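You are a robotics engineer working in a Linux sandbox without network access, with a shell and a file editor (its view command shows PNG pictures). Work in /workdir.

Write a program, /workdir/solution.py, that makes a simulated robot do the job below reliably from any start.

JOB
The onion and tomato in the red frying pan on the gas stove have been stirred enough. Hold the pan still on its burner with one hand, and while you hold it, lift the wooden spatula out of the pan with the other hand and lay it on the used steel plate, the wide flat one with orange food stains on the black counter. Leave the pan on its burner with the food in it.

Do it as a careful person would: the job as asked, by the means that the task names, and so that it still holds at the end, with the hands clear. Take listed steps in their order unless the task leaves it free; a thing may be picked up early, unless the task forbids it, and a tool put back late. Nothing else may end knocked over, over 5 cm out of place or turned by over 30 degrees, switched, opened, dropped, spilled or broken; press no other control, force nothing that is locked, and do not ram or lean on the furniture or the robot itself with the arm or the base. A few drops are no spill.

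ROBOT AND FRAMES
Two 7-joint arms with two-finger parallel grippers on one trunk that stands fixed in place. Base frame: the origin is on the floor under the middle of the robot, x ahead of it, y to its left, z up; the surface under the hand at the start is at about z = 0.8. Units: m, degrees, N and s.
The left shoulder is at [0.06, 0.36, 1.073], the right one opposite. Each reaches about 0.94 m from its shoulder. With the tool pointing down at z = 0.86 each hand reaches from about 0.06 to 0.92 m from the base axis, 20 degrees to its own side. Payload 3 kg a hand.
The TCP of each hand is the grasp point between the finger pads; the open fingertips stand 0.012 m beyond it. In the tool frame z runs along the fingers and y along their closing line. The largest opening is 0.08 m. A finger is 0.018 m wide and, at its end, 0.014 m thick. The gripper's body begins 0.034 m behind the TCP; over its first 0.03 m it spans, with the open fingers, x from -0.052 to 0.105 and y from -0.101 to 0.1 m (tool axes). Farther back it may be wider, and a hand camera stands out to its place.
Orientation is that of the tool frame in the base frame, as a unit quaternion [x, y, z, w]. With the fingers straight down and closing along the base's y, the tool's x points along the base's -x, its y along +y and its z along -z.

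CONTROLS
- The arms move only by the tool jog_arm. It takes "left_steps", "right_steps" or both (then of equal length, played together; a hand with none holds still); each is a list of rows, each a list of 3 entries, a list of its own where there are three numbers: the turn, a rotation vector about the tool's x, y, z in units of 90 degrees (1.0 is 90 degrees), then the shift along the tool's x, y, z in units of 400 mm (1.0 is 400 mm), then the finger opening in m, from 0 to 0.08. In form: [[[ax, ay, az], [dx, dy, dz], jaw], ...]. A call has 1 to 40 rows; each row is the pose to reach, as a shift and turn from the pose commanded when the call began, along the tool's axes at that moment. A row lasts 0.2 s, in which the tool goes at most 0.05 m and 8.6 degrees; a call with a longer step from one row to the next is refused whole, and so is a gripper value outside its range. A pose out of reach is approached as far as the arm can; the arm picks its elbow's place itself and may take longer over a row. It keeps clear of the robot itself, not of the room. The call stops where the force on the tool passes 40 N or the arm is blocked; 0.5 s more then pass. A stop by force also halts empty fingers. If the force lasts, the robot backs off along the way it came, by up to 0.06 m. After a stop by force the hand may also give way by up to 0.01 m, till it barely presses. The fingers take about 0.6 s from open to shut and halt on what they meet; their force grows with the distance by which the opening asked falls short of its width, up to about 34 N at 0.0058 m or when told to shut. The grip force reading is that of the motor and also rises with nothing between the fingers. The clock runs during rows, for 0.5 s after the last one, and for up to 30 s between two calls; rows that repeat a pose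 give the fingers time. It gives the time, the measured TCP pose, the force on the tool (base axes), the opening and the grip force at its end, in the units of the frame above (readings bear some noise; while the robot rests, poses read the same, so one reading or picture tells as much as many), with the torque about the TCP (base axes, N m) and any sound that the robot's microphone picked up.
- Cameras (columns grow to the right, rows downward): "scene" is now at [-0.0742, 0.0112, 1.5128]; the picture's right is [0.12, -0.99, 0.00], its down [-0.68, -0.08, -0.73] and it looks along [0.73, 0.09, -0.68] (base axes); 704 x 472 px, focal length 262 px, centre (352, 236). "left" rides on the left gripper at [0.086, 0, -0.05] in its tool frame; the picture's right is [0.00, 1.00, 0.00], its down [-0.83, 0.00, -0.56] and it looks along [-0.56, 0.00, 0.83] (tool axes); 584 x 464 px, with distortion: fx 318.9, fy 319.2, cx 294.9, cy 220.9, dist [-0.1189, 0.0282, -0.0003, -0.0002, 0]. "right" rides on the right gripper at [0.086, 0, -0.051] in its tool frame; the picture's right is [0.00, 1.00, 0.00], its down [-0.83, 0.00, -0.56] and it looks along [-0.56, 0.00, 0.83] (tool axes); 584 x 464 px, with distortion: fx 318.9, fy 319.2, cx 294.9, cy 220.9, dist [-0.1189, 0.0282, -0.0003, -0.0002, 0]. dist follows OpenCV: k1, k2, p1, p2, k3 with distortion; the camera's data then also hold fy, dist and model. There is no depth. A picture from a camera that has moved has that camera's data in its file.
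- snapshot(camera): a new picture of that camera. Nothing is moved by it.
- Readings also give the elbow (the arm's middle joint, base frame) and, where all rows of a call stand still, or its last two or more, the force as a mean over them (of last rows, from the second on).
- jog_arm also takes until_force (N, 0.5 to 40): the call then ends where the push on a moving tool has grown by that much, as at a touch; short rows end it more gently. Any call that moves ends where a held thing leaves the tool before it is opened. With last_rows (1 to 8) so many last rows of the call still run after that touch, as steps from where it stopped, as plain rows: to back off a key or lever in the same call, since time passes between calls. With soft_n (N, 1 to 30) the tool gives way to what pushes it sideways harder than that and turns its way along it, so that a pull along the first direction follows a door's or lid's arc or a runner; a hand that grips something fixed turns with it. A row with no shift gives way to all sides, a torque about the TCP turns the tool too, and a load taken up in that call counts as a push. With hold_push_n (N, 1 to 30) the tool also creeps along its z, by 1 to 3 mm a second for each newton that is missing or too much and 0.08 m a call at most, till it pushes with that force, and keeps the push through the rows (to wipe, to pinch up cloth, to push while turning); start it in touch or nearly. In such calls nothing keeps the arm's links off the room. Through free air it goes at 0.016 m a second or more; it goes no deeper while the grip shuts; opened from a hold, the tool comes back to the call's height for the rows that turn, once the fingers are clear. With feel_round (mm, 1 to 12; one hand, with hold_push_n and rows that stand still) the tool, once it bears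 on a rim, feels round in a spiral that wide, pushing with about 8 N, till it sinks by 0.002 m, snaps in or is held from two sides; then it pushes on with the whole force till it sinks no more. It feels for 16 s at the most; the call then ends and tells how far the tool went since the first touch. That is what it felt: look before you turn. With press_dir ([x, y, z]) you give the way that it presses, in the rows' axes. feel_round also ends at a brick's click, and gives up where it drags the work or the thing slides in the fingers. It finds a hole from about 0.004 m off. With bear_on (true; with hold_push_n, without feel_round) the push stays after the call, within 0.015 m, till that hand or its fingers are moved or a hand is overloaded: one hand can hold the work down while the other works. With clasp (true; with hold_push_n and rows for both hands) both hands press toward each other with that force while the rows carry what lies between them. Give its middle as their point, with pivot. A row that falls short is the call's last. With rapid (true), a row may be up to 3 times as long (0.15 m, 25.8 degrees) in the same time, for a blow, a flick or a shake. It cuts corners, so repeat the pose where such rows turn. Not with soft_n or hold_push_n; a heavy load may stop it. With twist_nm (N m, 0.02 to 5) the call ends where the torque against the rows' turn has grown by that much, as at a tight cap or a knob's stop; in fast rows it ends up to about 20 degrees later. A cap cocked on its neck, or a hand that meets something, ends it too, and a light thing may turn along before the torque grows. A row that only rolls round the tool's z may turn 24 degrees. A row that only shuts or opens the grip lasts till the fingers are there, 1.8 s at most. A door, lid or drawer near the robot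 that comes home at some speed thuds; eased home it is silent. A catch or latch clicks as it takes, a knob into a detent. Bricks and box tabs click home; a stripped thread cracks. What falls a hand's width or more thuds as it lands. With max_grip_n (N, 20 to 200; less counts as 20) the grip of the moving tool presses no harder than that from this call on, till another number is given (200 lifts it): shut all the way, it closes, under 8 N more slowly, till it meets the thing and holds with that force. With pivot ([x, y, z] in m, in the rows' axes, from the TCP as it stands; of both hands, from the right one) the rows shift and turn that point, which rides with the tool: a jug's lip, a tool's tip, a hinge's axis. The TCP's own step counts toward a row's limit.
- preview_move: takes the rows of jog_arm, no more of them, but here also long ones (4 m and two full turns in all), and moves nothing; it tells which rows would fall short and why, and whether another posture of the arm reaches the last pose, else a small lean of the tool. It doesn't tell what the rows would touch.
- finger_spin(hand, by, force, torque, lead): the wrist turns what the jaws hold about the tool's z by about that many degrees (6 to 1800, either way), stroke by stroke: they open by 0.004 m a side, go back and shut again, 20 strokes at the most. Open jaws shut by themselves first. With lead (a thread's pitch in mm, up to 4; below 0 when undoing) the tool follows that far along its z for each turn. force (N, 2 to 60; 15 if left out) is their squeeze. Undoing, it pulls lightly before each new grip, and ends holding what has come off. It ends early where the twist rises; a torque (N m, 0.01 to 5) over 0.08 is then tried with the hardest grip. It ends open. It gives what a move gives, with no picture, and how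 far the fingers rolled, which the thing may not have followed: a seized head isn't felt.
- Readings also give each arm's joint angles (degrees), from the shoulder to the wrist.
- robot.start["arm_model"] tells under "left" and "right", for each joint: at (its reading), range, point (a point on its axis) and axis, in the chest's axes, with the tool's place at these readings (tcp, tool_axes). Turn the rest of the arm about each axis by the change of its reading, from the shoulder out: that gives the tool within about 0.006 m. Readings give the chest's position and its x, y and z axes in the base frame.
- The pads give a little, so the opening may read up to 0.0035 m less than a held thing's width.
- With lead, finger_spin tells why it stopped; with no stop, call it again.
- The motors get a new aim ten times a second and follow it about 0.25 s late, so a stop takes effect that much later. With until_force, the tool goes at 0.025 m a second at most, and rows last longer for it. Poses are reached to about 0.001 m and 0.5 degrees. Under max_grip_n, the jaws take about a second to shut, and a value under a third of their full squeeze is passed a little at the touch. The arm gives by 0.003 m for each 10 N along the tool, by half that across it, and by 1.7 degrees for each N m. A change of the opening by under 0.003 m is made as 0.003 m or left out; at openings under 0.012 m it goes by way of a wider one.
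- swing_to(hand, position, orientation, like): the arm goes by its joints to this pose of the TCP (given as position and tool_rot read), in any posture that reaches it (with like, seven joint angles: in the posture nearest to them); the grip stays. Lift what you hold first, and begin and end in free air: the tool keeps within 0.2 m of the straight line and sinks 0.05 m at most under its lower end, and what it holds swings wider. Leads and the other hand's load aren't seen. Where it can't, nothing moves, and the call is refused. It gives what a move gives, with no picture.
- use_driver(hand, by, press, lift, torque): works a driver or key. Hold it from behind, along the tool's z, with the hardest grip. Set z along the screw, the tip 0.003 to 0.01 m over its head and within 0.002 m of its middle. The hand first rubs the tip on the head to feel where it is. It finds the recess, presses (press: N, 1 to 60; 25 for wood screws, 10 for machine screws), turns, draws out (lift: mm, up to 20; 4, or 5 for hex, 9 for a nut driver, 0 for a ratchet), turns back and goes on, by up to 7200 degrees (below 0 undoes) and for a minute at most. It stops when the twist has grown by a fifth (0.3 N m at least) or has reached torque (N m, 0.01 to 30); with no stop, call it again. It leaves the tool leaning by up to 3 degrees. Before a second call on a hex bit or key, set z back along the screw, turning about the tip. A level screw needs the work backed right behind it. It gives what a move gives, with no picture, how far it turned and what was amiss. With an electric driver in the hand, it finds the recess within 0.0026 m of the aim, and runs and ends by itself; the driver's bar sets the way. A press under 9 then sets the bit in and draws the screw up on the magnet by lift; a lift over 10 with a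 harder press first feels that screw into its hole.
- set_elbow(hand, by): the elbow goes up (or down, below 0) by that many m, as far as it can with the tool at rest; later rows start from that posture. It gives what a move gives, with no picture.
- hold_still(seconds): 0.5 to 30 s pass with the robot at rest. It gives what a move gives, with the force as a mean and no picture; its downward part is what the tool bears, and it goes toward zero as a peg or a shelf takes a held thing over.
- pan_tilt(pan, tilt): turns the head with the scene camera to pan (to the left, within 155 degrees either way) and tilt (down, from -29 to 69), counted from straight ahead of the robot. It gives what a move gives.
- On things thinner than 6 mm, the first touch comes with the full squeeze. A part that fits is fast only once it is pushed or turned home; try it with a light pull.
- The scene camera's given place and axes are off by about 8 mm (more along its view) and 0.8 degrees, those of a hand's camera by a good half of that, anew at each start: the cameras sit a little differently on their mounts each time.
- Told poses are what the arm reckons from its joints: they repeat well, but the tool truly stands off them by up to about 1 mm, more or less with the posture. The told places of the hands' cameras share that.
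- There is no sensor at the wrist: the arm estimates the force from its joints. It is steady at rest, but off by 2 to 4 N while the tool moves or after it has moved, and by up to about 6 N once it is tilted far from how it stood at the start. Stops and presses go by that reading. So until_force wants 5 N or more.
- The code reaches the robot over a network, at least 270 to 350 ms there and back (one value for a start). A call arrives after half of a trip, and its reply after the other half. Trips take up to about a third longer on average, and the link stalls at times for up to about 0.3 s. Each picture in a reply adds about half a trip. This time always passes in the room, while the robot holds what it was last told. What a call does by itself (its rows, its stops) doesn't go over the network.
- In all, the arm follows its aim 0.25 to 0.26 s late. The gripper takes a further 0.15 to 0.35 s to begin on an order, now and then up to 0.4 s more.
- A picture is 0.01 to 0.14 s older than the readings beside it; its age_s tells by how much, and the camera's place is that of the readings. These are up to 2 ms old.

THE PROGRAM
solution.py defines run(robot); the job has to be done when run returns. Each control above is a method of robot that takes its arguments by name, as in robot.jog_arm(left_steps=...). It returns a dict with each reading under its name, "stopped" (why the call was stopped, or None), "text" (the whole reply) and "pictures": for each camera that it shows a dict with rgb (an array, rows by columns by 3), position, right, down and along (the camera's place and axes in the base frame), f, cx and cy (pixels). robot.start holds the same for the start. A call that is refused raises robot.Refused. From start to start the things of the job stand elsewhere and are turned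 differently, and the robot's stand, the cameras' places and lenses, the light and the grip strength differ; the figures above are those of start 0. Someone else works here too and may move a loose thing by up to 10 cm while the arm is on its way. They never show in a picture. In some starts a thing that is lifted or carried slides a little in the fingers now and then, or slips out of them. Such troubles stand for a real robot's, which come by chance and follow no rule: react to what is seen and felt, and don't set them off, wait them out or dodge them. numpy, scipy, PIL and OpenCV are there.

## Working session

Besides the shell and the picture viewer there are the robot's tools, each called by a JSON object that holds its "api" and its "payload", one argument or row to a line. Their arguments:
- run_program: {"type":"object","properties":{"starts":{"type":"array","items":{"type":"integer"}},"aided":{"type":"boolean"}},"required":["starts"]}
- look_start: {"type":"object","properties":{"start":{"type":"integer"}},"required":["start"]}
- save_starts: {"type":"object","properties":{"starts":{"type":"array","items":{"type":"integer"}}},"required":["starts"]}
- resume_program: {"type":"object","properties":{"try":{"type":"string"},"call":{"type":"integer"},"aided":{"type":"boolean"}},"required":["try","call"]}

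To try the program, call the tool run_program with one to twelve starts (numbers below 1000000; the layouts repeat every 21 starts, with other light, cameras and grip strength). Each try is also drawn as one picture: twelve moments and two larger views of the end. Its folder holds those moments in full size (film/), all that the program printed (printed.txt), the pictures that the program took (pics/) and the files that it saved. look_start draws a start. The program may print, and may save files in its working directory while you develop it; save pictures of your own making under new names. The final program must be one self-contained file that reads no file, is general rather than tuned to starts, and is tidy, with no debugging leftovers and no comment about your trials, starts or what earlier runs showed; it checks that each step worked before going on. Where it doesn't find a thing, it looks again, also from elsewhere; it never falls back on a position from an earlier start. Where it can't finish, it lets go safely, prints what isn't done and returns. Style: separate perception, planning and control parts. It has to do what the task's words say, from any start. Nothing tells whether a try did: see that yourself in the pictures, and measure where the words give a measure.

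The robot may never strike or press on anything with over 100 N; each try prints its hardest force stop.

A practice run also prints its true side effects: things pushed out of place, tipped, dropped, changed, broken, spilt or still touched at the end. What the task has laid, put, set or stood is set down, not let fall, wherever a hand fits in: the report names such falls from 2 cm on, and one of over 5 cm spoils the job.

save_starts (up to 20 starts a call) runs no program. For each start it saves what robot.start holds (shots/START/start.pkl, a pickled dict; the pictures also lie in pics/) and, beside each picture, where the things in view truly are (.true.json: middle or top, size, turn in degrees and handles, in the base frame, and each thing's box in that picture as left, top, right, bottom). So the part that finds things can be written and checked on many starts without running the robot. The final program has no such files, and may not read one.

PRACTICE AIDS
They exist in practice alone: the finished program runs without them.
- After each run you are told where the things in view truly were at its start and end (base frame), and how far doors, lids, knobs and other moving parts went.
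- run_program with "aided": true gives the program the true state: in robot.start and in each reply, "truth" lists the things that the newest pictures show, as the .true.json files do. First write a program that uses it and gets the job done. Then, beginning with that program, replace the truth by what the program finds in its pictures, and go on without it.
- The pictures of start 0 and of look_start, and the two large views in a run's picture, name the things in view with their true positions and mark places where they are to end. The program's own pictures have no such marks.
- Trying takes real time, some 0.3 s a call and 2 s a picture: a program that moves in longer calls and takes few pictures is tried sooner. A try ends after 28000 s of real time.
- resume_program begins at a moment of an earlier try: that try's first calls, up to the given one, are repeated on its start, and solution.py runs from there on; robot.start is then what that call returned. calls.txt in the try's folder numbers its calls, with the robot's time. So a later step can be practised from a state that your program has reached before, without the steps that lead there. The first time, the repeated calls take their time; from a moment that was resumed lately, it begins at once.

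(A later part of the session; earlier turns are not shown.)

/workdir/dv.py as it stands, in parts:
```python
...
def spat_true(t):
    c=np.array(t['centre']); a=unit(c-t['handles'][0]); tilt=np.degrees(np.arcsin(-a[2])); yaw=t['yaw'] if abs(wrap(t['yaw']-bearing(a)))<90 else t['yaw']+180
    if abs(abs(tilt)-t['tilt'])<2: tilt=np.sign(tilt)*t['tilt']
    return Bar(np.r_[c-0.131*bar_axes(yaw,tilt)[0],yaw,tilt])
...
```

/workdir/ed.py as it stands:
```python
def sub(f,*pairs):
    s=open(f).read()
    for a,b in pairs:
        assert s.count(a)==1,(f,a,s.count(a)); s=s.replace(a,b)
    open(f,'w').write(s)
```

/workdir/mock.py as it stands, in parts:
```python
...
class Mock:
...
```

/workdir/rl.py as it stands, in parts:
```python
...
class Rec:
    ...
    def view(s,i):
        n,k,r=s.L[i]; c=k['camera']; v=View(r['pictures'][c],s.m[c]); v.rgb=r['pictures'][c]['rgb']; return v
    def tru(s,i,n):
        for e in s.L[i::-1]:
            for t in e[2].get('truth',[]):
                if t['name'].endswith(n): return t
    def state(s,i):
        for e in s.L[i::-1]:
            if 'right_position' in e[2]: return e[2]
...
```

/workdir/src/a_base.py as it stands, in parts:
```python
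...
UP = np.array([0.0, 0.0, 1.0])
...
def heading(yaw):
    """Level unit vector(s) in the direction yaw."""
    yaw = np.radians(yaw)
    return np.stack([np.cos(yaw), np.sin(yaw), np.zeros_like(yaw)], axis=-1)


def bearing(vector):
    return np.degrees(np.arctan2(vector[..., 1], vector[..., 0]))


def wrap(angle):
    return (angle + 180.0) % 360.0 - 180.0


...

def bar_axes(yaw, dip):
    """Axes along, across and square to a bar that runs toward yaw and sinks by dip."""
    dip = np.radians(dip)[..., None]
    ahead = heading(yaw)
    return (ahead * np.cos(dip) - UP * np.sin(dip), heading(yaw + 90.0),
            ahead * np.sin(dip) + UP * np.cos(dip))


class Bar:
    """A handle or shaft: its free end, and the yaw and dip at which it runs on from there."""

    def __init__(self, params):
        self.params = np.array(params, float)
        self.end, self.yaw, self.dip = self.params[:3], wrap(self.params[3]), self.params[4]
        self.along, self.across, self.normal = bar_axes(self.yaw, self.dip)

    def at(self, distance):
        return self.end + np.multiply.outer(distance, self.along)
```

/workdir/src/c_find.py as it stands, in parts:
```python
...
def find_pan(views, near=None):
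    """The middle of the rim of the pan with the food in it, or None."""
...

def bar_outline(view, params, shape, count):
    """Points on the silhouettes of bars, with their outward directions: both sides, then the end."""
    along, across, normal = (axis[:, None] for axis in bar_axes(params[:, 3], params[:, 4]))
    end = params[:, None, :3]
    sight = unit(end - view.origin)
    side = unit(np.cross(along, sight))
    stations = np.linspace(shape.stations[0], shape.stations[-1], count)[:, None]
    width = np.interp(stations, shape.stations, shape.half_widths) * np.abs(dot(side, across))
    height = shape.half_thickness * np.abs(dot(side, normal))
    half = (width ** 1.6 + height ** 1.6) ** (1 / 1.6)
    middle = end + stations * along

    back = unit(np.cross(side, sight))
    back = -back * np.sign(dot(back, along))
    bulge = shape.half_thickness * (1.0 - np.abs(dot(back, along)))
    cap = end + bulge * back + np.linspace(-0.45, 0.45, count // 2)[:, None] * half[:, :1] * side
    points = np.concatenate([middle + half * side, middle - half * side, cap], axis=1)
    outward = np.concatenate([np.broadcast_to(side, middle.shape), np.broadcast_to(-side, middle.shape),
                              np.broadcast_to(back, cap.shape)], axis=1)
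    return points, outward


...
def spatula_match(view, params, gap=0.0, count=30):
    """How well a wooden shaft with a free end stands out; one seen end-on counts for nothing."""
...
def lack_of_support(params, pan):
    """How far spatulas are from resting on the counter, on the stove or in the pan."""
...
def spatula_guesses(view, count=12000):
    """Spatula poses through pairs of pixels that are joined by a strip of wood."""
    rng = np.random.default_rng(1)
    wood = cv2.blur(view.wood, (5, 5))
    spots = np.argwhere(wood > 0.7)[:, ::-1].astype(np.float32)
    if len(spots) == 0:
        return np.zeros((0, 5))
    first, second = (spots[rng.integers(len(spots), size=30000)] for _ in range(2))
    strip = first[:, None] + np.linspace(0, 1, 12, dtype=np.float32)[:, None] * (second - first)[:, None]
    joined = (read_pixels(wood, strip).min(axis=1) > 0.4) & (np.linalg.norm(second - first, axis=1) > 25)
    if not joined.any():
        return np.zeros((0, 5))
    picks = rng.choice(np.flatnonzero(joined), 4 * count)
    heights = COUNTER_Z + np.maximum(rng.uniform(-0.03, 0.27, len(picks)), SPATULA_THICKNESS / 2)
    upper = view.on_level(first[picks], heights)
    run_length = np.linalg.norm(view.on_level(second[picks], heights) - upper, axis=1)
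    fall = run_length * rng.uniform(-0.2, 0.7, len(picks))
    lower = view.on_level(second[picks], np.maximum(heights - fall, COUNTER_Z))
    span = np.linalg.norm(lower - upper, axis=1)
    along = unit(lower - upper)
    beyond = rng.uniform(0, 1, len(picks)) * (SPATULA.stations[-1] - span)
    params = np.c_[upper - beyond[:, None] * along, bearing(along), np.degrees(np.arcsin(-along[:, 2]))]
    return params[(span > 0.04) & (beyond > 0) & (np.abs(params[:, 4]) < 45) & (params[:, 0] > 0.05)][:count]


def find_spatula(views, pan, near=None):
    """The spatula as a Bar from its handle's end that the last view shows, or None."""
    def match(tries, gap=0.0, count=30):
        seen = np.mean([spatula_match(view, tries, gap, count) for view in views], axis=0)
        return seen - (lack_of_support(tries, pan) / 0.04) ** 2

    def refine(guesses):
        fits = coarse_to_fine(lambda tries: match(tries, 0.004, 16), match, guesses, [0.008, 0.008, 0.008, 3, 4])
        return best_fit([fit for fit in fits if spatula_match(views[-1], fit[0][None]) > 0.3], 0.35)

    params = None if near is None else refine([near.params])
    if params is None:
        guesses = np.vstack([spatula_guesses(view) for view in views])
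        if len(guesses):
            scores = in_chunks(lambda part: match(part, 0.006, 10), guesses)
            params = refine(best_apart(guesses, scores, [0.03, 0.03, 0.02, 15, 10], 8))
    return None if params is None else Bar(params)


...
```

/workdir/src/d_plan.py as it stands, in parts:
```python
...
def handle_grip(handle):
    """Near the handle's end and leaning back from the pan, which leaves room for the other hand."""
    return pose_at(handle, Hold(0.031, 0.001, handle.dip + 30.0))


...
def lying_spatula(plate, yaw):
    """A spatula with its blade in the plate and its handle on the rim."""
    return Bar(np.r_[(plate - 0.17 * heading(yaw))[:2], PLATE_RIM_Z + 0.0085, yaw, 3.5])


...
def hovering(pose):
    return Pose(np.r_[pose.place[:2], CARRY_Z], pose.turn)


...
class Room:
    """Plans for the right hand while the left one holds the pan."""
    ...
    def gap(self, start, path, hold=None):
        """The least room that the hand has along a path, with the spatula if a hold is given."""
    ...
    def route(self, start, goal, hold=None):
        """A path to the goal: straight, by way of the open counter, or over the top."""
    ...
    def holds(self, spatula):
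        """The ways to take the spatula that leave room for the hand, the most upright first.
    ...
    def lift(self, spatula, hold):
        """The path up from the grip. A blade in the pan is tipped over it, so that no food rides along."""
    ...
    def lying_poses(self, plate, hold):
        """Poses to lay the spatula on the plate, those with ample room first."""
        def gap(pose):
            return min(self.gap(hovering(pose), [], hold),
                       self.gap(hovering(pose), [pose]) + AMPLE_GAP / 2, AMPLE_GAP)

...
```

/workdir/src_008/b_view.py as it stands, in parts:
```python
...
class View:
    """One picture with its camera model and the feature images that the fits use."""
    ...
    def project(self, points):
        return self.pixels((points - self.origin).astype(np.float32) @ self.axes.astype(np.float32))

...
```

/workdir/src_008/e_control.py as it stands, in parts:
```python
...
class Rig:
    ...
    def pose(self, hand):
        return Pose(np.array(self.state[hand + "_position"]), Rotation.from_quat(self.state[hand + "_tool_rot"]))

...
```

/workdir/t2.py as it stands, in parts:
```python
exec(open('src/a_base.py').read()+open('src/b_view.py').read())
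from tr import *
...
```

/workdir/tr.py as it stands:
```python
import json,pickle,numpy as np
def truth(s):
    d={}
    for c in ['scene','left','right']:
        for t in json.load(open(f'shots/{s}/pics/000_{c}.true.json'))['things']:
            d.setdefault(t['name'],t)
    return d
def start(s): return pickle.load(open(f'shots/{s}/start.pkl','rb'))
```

View /workdir/view/a.png

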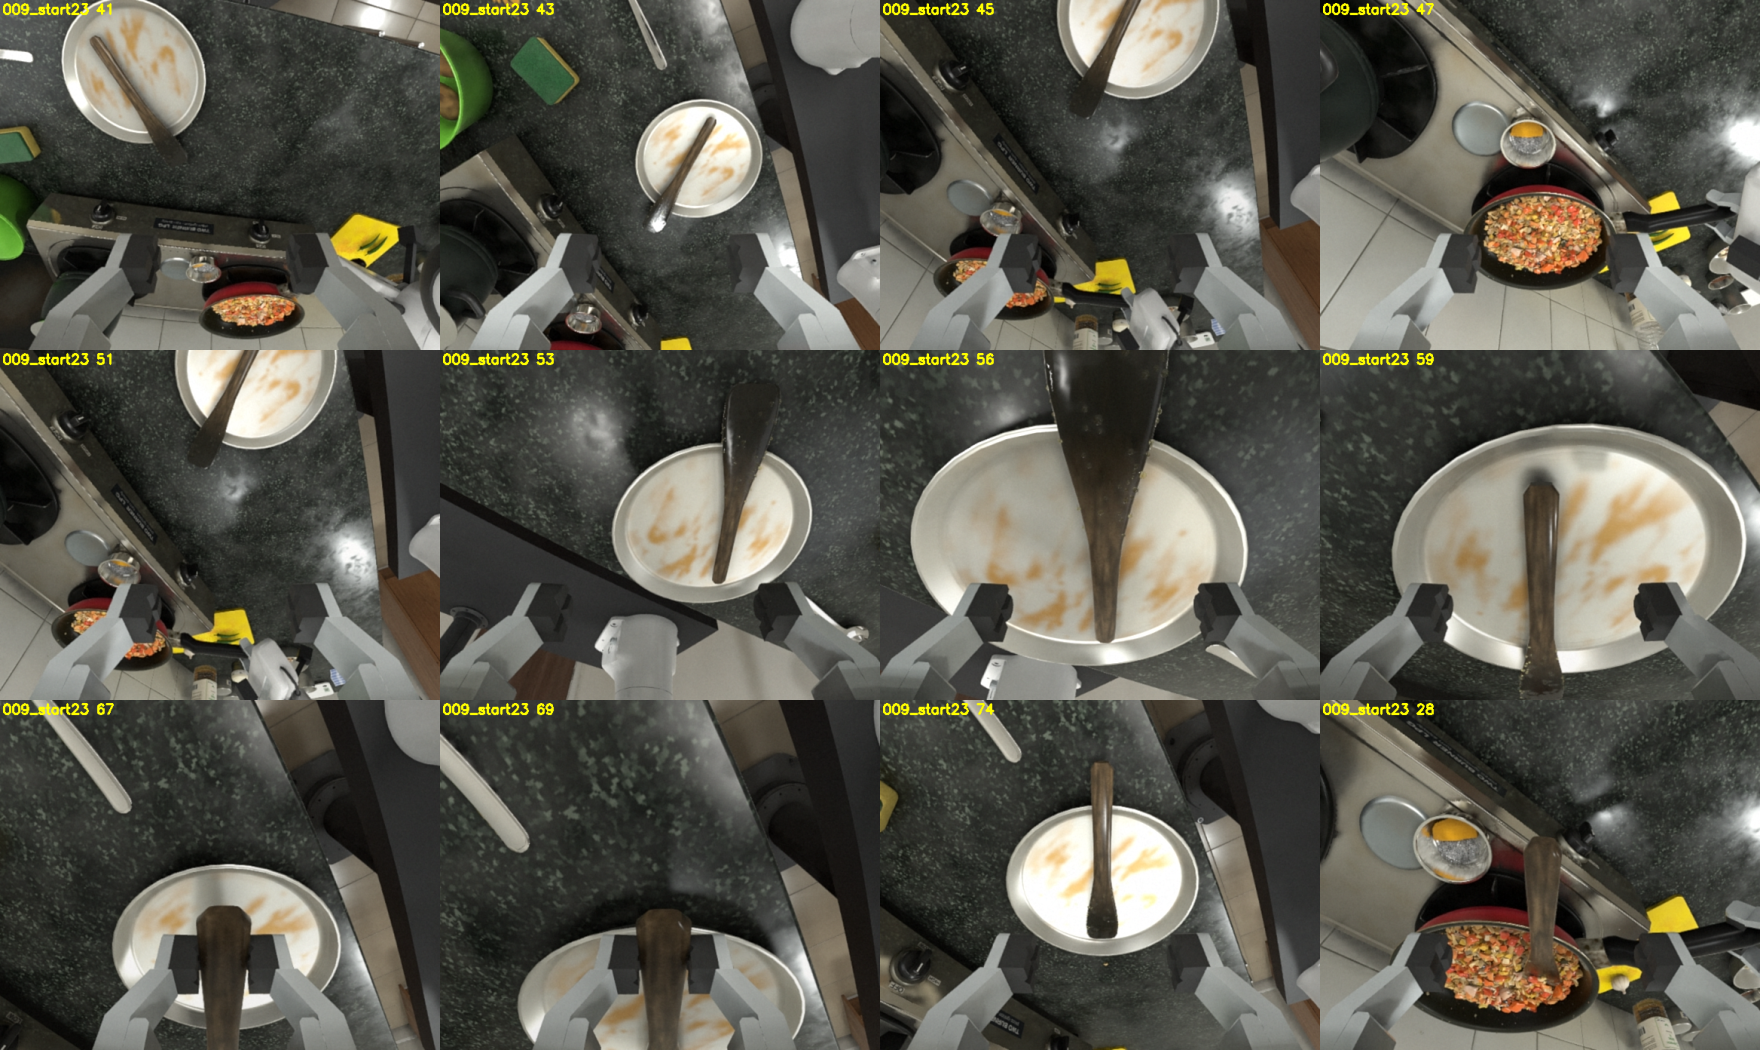

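View /workdir/view/b.png

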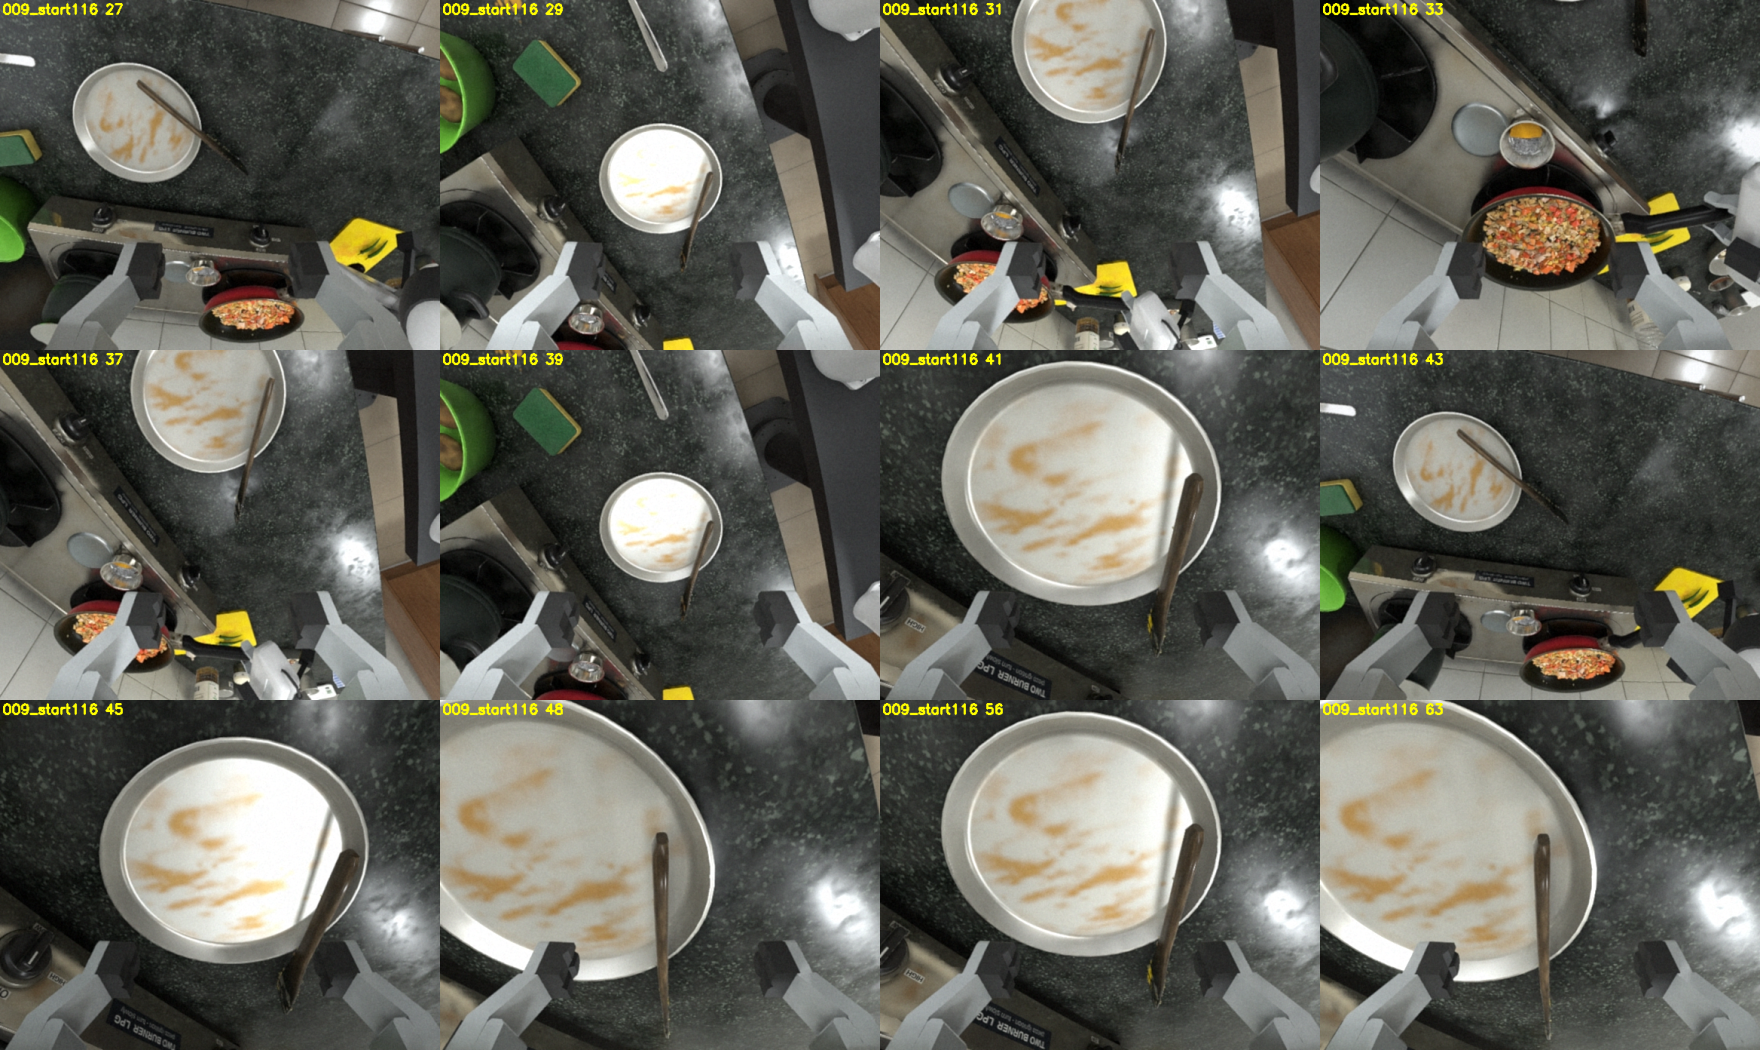

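```bash
cd /workdir && cp -r src src_009 && python - <<'E'
from ed import sub
sub('src/c_find.py',
('''def bar_outline(view, params, shape, count):
    """Points on the silhouettes of bars, with their outward directions: both sides, then the end."""
    along, across, normal = (axis[:, None] for axis in bar_axes(params[:, 3], params[:, 4]))
''','''def bar_outline(view, params, shape, count):
    """Points on the silhouettes of bars, with their outward directions: both sides, then the end."""
    along, across, normal = (axis[:, None] for axis in bar_axes(*params[:, 3:].T))
'''),
('''    params = np.c_[upper - beyond[:, None] * along, bearing(along), np.degrees(np.arcsin(-along[:, 2]))]
''','''    params = np.c_[upper - beyond[:, None] * along, bearing(along), np.degrees(np.arcsin(-along[:, 2])),
                   rng.choice([0.0, 0.0, 0.0, 70.0, -70.0], len(picks))]
'''),
('return np.zeros((0, 5))\n    first','return np.zeros((0, 6))\n    first'),
('return np.zeros((0, 5))\n    picks','return np.zeros((0, 6))\n    picks'),
('''        return seen - (lack_of_support(tries, pan) / 0.04) ** 2
''','''        return seen - (lack_of_support(tries, pan) / 0.04) ** 2 - 0.06 * np.abs(np.sin(np.radians(tries[:, 5])))
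'''),
('[0.008, 0.008, 0.008, 3, 4])','[0.008, 0.008, 0.008, 3, 4, 15])'),
('[0.03, 0.03, 0.02, 15, 10], 8','[0.03, 0.03, 0.02, 15, 10, 30], 8'))
sub('src/a_base.py',
('''def bar_axes(yaw, dip):
    """Axes along, across and square to a bar that runs toward yaw and sinks by dip."""
    dip = np.radians(dip)[..., None]
    ahead = heading(yaw)
    return (ahead * np.cos(dip) - UP * np.sin(dip), heading(yaw + 90.0),
            ahead * np.sin(dip) + UP * np.cos(dip))
''','''def bar_axes(yaw, dip, roll=0.0):
    """Axes along, across and square to a bar that runs toward yaw, sinks by dip and is turned by roll."""
    dip, roll = np.radians(dip)[..., None], np.radians(roll)[..., None]
    ahead, left = heading(yaw), heading(yaw + 90.0)
    above = ahead * np.sin(dip) + UP * np.cos(dip)
    return (ahead * np.cos(dip) - UP * np.sin(dip), left * np.cos(roll) + above * np.sin(roll),
            above * np.cos(roll) - left * np.sin(roll))
'''),
('''    """A handle or shaft: its free end, and the yaw and dip at which it runs on from there."""''',
 '''    """A handle or shaft: its free end, the yaw and dip at which it runs on, and the spatula's roll."""'''))
sub('src/d_plan.py',('PLATE_RIM_Z + 0.0085, yaw, 3.5])','PLATE_RIM_Z + 0.0085, yaw, 3.5, 0.0])'))
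E
cat > t23.py <<'E'
from t21 import *
import os,sys
names=sorted(n for n in os.listdir('runs') if (n[:3] in sys.argv[1:] or n in sys.argv[1:]) and os.path.exists(f'runs/{n}/log.pkl'))
for n in names:
    r=Rec(n); pan=find_pan([View(r.L[0][2]['pictures']['scene'])])
    pan=find_pan([r.view(i) for i in r.snaps[:2]],pan); print(n)
    for i in r.snaps:
        if r.L[i][1]['camera']!='right' or r.state(i)['right_opening']<0.04 or r.pose(i).place[2]<1.16 or i<19: continue
        v=r.view(i); b=find_spatula([v],pan); tb=spat_true(r.tru(i,'spatula'))
        px=v.project(tb.at(np.array([0,0.19]))); vis=[bool(0<x<584 and 0<y<464) for x,y in px]
        if b is None: print('  ',i,vis,'-'); continue
        print('  ',i,vis,(b.end-tb.end),round(wrap(b.yaw-tb.yaw)),round(b.dip-tb.dip),'roll',round(b.params[5]),f's{spatula_match(v,b.params[None])[0]:.2f}')
E
time python t23.py 009
```

```text
009_start110
   27 [True, True] [-0.009  0.006  0.018] -3 5 roll -7 s0.62
   29 [True, True] [-0.003 -0.004  0.011] 0 3 roll 23 s0.67
   31 [True, True] [-0.001  0.001 -0.002] 0 1 roll 0 s0.69
   33 [False, True] [0.222 0.448 0.102] -175 -13 roll -75 s0.63
   35 [False, True] [0.222 0.451 0.098] -175 -13 roll -74 s0.63
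   37 [True, True] [-0.001  0.001 -0.005] 0 0 roll 0 s0.71
009_start113
   27 [True, True] [-0.002  0.002  0.008] -5 9 roll -6 s0.64
   29 [True, True] [ 0.005  0.006 -0.008] 0 2 roll 24 s0.75
   31 [True, True] [ 0.003  0.003 -0.009] 0 1 roll 0 s0.75
   33 [False, True] [0.216 0.423 0.095] -170 -8 roll 107 s0.75
   35 [False, True] [0.216 0.425 0.093] -170 -7 roll -68 s0.74
   39 [True, True] [ 0.004  0.004 -0.009] 0 4 roll 0 s0.75
009_start114
   27 [True, True] [-0.002  0.     0.014] -1 6 roll 0 s0.77
   29 [True, True] [-0.     0.006 -0.006] 2 5 roll 0 s0.77
   31 [True, True] [ 0.013 -0.019  0.047] 7 16 roll 0 s0.79
   33 [False, True] [0.353 0.29  0.104] -140 -8 roll -73 s0.68
   35 [False, True] [0.353 0.289 0.104] -140 -8 roll -74 s0.68
   37 [True, True] [ 0.013 -0.019  0.047] 6 15 roll 0 s0.81
009_start116
   27 [True, True] [-0.02   0.025  0.076] -11 23 roll -118 s0.79
   29 [True, True] [ 0.001 -0.003  0.01 ] 2 6 roll -67 s0.73
   31 [True, True] [ 0.004 -0.001  0.024] 2 11 roll 103 s0.73
   33 [False, True] [0.302 0.423 0.066] -148 -17 roll -71 s0.77
   35 [False, True] [0.302 0.426 0.064] -147 -16 roll -71 s0.78
   37 [True, True] [ 0.011 -0.006  0.068] 4 21 roll 102 s0.73
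   39 [True, True] [0.001 0.002 0.001] 2 5 roll 117 s0.72
   43 [True, True] [-0.02   0.024  0.074] -11 22 roll 64 s0.79
   50 [False, True] [0.302 0.427 0.062] -147 -16 roll -71 s0.79
   52 [True, True] [ 0.011 -0.007  0.067] 5 21 roll -78 s0.74
   54 [True, True] [ 0.002 -0.026  0.055] 4 11 roll -71 s0.74
   58 [True, True] [-0.022  0.026  0.082] -12 24 roll 62 s0.78
009_start119
   27 [True, True] [-0.079  0.005  0.117] -21 28 roll 13 s0.78
   29 [True, True] [-0.343  0.44   0.127] -162 23 roll 81 s0.69
   31 [True, True] [ 0.002 -0.    -0.004] 0 0 roll 7 s0.65
   33 [True, True] [ 0.021 -0.017  0.188] 7 48 roll 72 s0.71
   35 [True, True] [ 0.006 -0.006  0.057] 2 14 roll -17 s0.68
   48 [True, True] [ 0.023 -0.013  0.179] 8 38 roll 76 s0.67
009_start121
   23 [True, True] [-0.005 -0.004  0.   ] 0 -1 roll 0 s0.71
   25 [True, True] [-0.002 -0.004  0.004] 2 1 roll 0 s0.62
   36 [True, True] [-0.002 -0.004  0.001] 0 -1 roll 0 s0.73
   38 [True, True] [-0.003 -0.002 -0.006] 1 -1 roll 0 s0.60
   53 [True, True] [-0.012  0.004  0.043] -5 19 roll -1 s0.66
   55 [True, True] [0.028 0.1   0.017] -176 0 roll 0 s0.52
   57 [True, True] [-0.001 -0.005  0.014] 0 5 roll 0 s0.66
   59 [False, True] [0.324 0.353 0.093] -166 -3 roll 114 s0.70
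   61 [False, True] [0.324 0.354 0.093] -166 -3 roll -66 s0.71
   65 [True, True] [-0.    -0.006  0.017] 0 7 roll 0 s0.66
009_start123
   27 [True, True] [-0.011  0.003  0.03 ] -4 9 roll 0 s0.73
   29 [True, True] [ 0.004  0.018 -0.03 ] -4 -10 roll 0 s0.61
   31 [True, True] [ 0.01  -0.025  0.104] 5 26 roll -42 s0.70
   33 [False, True] [0.277 0.339 0.087] -153 -21 roll 107 s0.81
   35 [False, True] [0.278 0.34  0.085] -153 -20 roll -72 s0.81
   39 [True, True] [ 0.011 -0.024  0.102] 5 26 roll -42 s0.70
009_start23
   23 [True, True] [-0.004 -0.003  0.001] 1 -1 roll 0 s0.68
   25 [True, True] [-0.004 -0.004  0.004] 1 0 roll 0 s0.69
   41 [True, True] [-0.002  0.003  0.004] -3 7 roll -5 s0.75
   43 [True, True] [ 0.006 -0.009  0.039] 4 15 roll -17 s0.69
   45 [False, True] [0.007 0.002 0.054] 2 18 roll 0 s0.44
   47 [False, False] [0.345 0.504 0.098] -132 -9 roll -70 s0.78
   49 [False, False] [0.345 0.507 0.095] -132 -9 roll 110 s0.78
   51 [False, True] [0.013 0.002 0.089] 3 26 roll -18 s0.43
real	0m38.994s
user	0m38.816s
sys	0m0.856s
```

```bash
cd /workdir && python - <<'E'
from ed import sub
sub('src/c_find.py',
('''    params = np.c_[upper - beyond[:, None] * along, bearing(along), np.degrees(np.arcsin(-along[:, 2])),
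                   rng.choice([0.0, 0.0, 0.0, 70.0, -70.0], len(picks))]
''','''    params = np.c_[upper - beyond[:, None] * along, bearing(along), np.degrees(np.arcsin(-along[:, 2])),
                   np.zeros(len(picks))]
'''),
('''    def match(tries, gap=0.0, count=30):
        seen''','''    roll_cost = 0.06 if len(views) > 1 else 1.0

    def match(tries, gap=0.0, count=30):
        seen'''),
('- 0.06 * np.abs(','- roll_cost * np.abs('))
E
time python t23.py 009
```

```text
009_start110
   27 [True, True] [-0.002  0.002  0.004] 7 -13 roll 0 s0.61
   29 [True, True] [-0.     0.002 -0.005] 0 -1 roll 0 s0.65
   31 [True, True] [-0.001  0.001 -0.003] 0 0 roll 0 s0.69
   33 [False, True] -
   35 [False, True] -
   37 [True, True] [-0.001  0.001 -0.005] 0 0 roll 0 s0.71
009_start113
   27 [True, True] [-0.001  0.001  0.005] 0 0 roll 0 s0.63
   29 [True, True] [ 0.005  0.007 -0.011] 0 1 roll 0 s0.70
   31 [True, True] [ 0.003  0.003 -0.008] 0 1 roll 0 s0.75
   33 [False, True] -
   35 [False, True] [0.217 0.416 0.103] -169 -9 roll 0 s0.38
   39 [True, True] [ 0.004  0.004 -0.009] 0 4 roll 0 s0.75
009_start114
   27 [True, True] [-0.002  0.     0.015] -1 6 roll 0 s0.77
   29 [True, True] [ 0.     0.006 -0.005] 2 5 roll 0 s0.77
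   31 [True, True] [ 0.013 -0.019  0.046] 7 15 roll 0 s0.79
   33 [False, True] -
   35 [False, True] -
   37 [True, True] [ 0.013 -0.019  0.048] 6 15 roll 0 s0.81
009_start116
   27 [True, True] [ 0.014 -0.009 -0.041] 4 -7 roll 0 s0.41
   29 [True, True] [-0.182  0.591  0.092] -129 21 roll 0 s0.50
   31 [True, True] [-0.087  0.602  0.088] -152 19 roll 0 s0.38
   33 [False, True] -
   35 [False, True] -
   37 [True, True] [-0.091  0.626  0.078] -154 23 roll 0 s0.36
   39 [True, True] [-0.002  0.027 -0.041] 0 -4 roll 0 s0.38
   43 [True, True] [ 0.014 -0.009 -0.041] 4 -5 roll 0 s0.41
   50 [False, True] -
   52 [True, True] [-0.15   0.695  0.154] -128 35 roll 0 s0.37
   54 [True, True] [-0.001  0.027 -0.041] 1 -4 roll 0 s0.38
   58 [True, True] [ 0.015 -0.009 -0.041] 3 -4 roll 0 s0.40
009_start119
   27 [True, True] [-0.012  0.     0.019] -4 5 roll 0 s0.76
   29 [True, True] [ 0.003  0.001 -0.005] 3 -13 roll 0 s0.54
   31 [True, True] [ 0.002  0.    -0.005] 0 0 roll 0 s0.64
   33 [True, True] [ 0. -0. -0.] 0 1 roll 0 s0.70
   35 [True, True] [-0.001  0.    -0.004] 0 0 roll 0 s0.70
   48 [True, True] [ 0.     0.001 -0.002] 0 1 roll 0 s0.66
009_start121
   23 [True, True] [-0.005 -0.004 -0.   ] 0 -1 roll 0 s0.71
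   25 [True, True] [-0.002 -0.004  0.003] 2 1 roll 0 s0.62
   36 [True, True] [-0.002 -0.004  0.001] 0 -1 roll 0 s0.73
   38 [True, True] [-0.001 -0.003 -0.001] 1 -1 roll 0 s0.60
   53 [True, True] [-0.016  0.005  0.064] -6 24 roll 0 s0.65
   55 [True, True] [0.028 0.1   0.017] -176 0 roll 0 s0.52
   57 [True, True] [-0.001 -0.005  0.015] 1 7 roll 0 s0.66
   59 [False, True] [0.326 0.35  0.098] -165 -3 roll 0 s0.36
   61 [False, True] -
   65 [True, True] [-0.    -0.006  0.017] 0 7 roll 0 s0.65
009_start123
   27 [True, True] [-0.01   0.003  0.029] -4 8 roll 0 s0.73
   29 [True, True] [ 0.004  0.018 -0.031] -4 -10 roll 0 s0.61
   31 [True, True] [ 0.003  0.016 -0.03 ] -2 -6 roll 0 s0.61
   33 [False, True] -
   35 [False, True] [0.28  0.343 0.085] -150 -16 roll 0 s0.36
   39 [True, True] [ 0.002  0.016 -0.032] -2 -5 roll 0 s0.63
009_start23
   23 [True, True] [-0.004 -0.004  0.002] 1 -1 roll 0 s0.68
   25 [True, True] [-0.004 -0.004  0.003] 1 0 roll 0 s0.69
   41 [True, True] [-0.005  0.011  0.02 ] -5 11 roll 0 s0.74
   43 [True, True] [ 0.001  0.003 -0.   ] 0 2 roll 0 s0.66
   45 [False, True] [0.006 0.002 0.046] 2 16 roll 0 s0.44
   47 [False, False] [0.346 0.367 0.078] 52 10 roll 0 s0.35
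   49 [False, False] -
   51 [False, True] [0.004 0.001 0.036] 2 14 roll 0 s0.44
real	0m39.876s
user	0m39.696s
sys	0m0.838s
```

```bash
cd /workdir && cat > t24.py <<'E'
from mock import *
for n in range(21):
    m=Mock(n); room=Room(m.pan,m.handle,handle_grip(m.handle),np.array([0.25,0.33,1.35]))
    try: hold=next(room.holds(m.sp))
    except TypeError: hold=next(room.holds(m.sp,m.plate))
    top=room.lift(m.sp,hold)[-1]; lay=room.lying_poses(m.plate,hold)[0]
    path=room.route(top,hovering(lay),hold); pts=[top]+path
    print(n,(m.plate-m.pan)[:2],'direct gap %.3f'%room.gap(top,[hovering(lay)],hold),'gap %.3f'%room.gap(top,path,hold),'len %.2f'%sum(np.linalg.norm(a.place-b.place) for a,b in zip(pts,pts[1:])),[(p.place-np.r_[m.pan[:2],0]).round(2).tolist() for p in pts])
E
python t24.py
```

```text
0 [-0.331 -0.227] direct gap -0.012 gap 0.035 len 0.46 [[-0.16, -0.09, 1.1], [-0.38, -0.27, 1.1], [-0.4, -0.35, 0.94]]
1 [-0.432 -0.028] direct gap -0.016 gap 0.035 len 0.52 [[-0.16, -0.09, 1.1], [-0.38, -0.27, 1.1], [-0.5, -0.15, 0.94]]
2 [-0.438 -0.292] direct gap -0.009 gap 0.035 len 0.54 [[-0.16, -0.09, 1.1], [-0.38, -0.27, 1.1], [-0.51, -0.41, 0.94]]
3 [-0.369 -0.122] direct gap -0.009 gap 0.035 len 0.46 [[-0.16, -0.09, 1.1], [-0.38, -0.27, 1.1], [-0.44, -0.24, 0.94]]
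4 [-0.458 -0.008] direct gap -0.015 gap 0.035 len 0.54 [[-0.16, -0.09, 1.1], [-0.38, -0.27, 1.1], [-0.53, -0.13, 0.94]]
5 [-0.384  0.109] direct gap -0.013 gap 0.035 len 0.71 [[-0.16, -0.09, 1.1], [-0.38, -0.27, 1.1], [-0.38, -0.27, 0.94], [-0.45, -0.01, 0.94]]
6 [-0.456 -0.061] direct gap -0.009 gap 0.035 len 0.52 [[-0.16, -0.09, 1.1], [-0.38, -0.27, 1.1], [-0.53, -0.18, 0.94]]
7 [-0.446 -0.063] direct gap -0.008 gap 0.035 len 0.51 [[-0.16, -0.09, 1.1], [-0.38, -0.27, 1.1], [-0.52, -0.18, 0.94]]
8 [-0.349 -0.208] direct gap -0.009 gap 0.035 len 0.46 [[-0.16, -0.09, 1.1], [-0.38, -0.27, 1.1], [-0.42, -0.33, 0.94]]
9 [-0.438  0.071] direct gap -0.017 gap 0.027 len 0.59 [[-0.16, -0.09, 1.1], [-0.38, -0.27, 1.1], [-0.51, -0.05, 0.94]]
10 [-0.428  0.088] direct gap -0.020 gap 0.035 len 0.71 [[-0.16, -0.09, 1.1], [-0.38, -0.27, 1.1], [-0.38, -0.27, 0.94], [-0.5, -0.03, 0.94]]
11 [-0.352 -0.289] direct gap -0.015 gap 0.035 len 0.50 [[-0.16, -0.09, 1.1], [-0.38, -0.27, 1.1], [-0.42, -0.41, 0.94]]
12 [-0.366 -0.284] direct gap -0.013 gap 0.035 len 0.50 [[-0.16, -0.09, 1.1], [-0.38, -0.27, 1.1], [-0.44, -0.41, 0.94]]
13 [-0.409  0.097] direct gap -0.020 gap 0.035 len 0.71 [[-0.16, -0.09, 1.1], [-0.38, -0.27, 1.1], [-0.38, -0.27, 0.94], [-0.48, -0.02, 0.94]]
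14 [-0.437 -0.147] direct gap -0.011 gap 0.035 len 0.49 [[-0.16, -0.09, 1.1], [-0.38, -0.27, 1.1], [-0.51, -0.27, 0.94]]
15 [-0.409  0.046] direct gap -0.013 gap 0.031 len 0.56 [[-0.16, -0.09, 1.1], [-0.38, -0.27, 1.1], [-0.48, -0.08, 0.94]]
16 [-0.468  0.04 ] direct gap -0.019 gap 0.035 len 0.58 [[-0.16, -0.09, 1.1], [-0.38, -0.27, 1.1], [-0.54, -0.08, 0.94]]
17 [-0.38   0.028] direct gap -0.017 gap 0.034 len 0.53 [[-0.16, -0.09, 1.1], [-0.38, -0.27, 1.1], [-0.45, -0.09, 0.94]]
18 [-0.335 -0.075] direct gap -0.010 gap 0.035 len 0.46 [[-0.16, -0.09, 1.1], [-0.38, -0.27, 1.1], [-0.4, -0.2, 0.94]]
19 [-0.469 -0.234] direct gap -0.006 gap 0.035 len 0.53 [[-0.16, -0.09, 1.1], [-0.38, -0.27, 1.1], [-0.54, -0.36, 0.94]]
20 [-0.426 -0.269] direct gap -0.008 gap 0.035 len 0.52 [[-0.16, -0.09, 1.1], [-0.38, -0.27, 1.1], [-0.5, -0.39, 0.94]]
```

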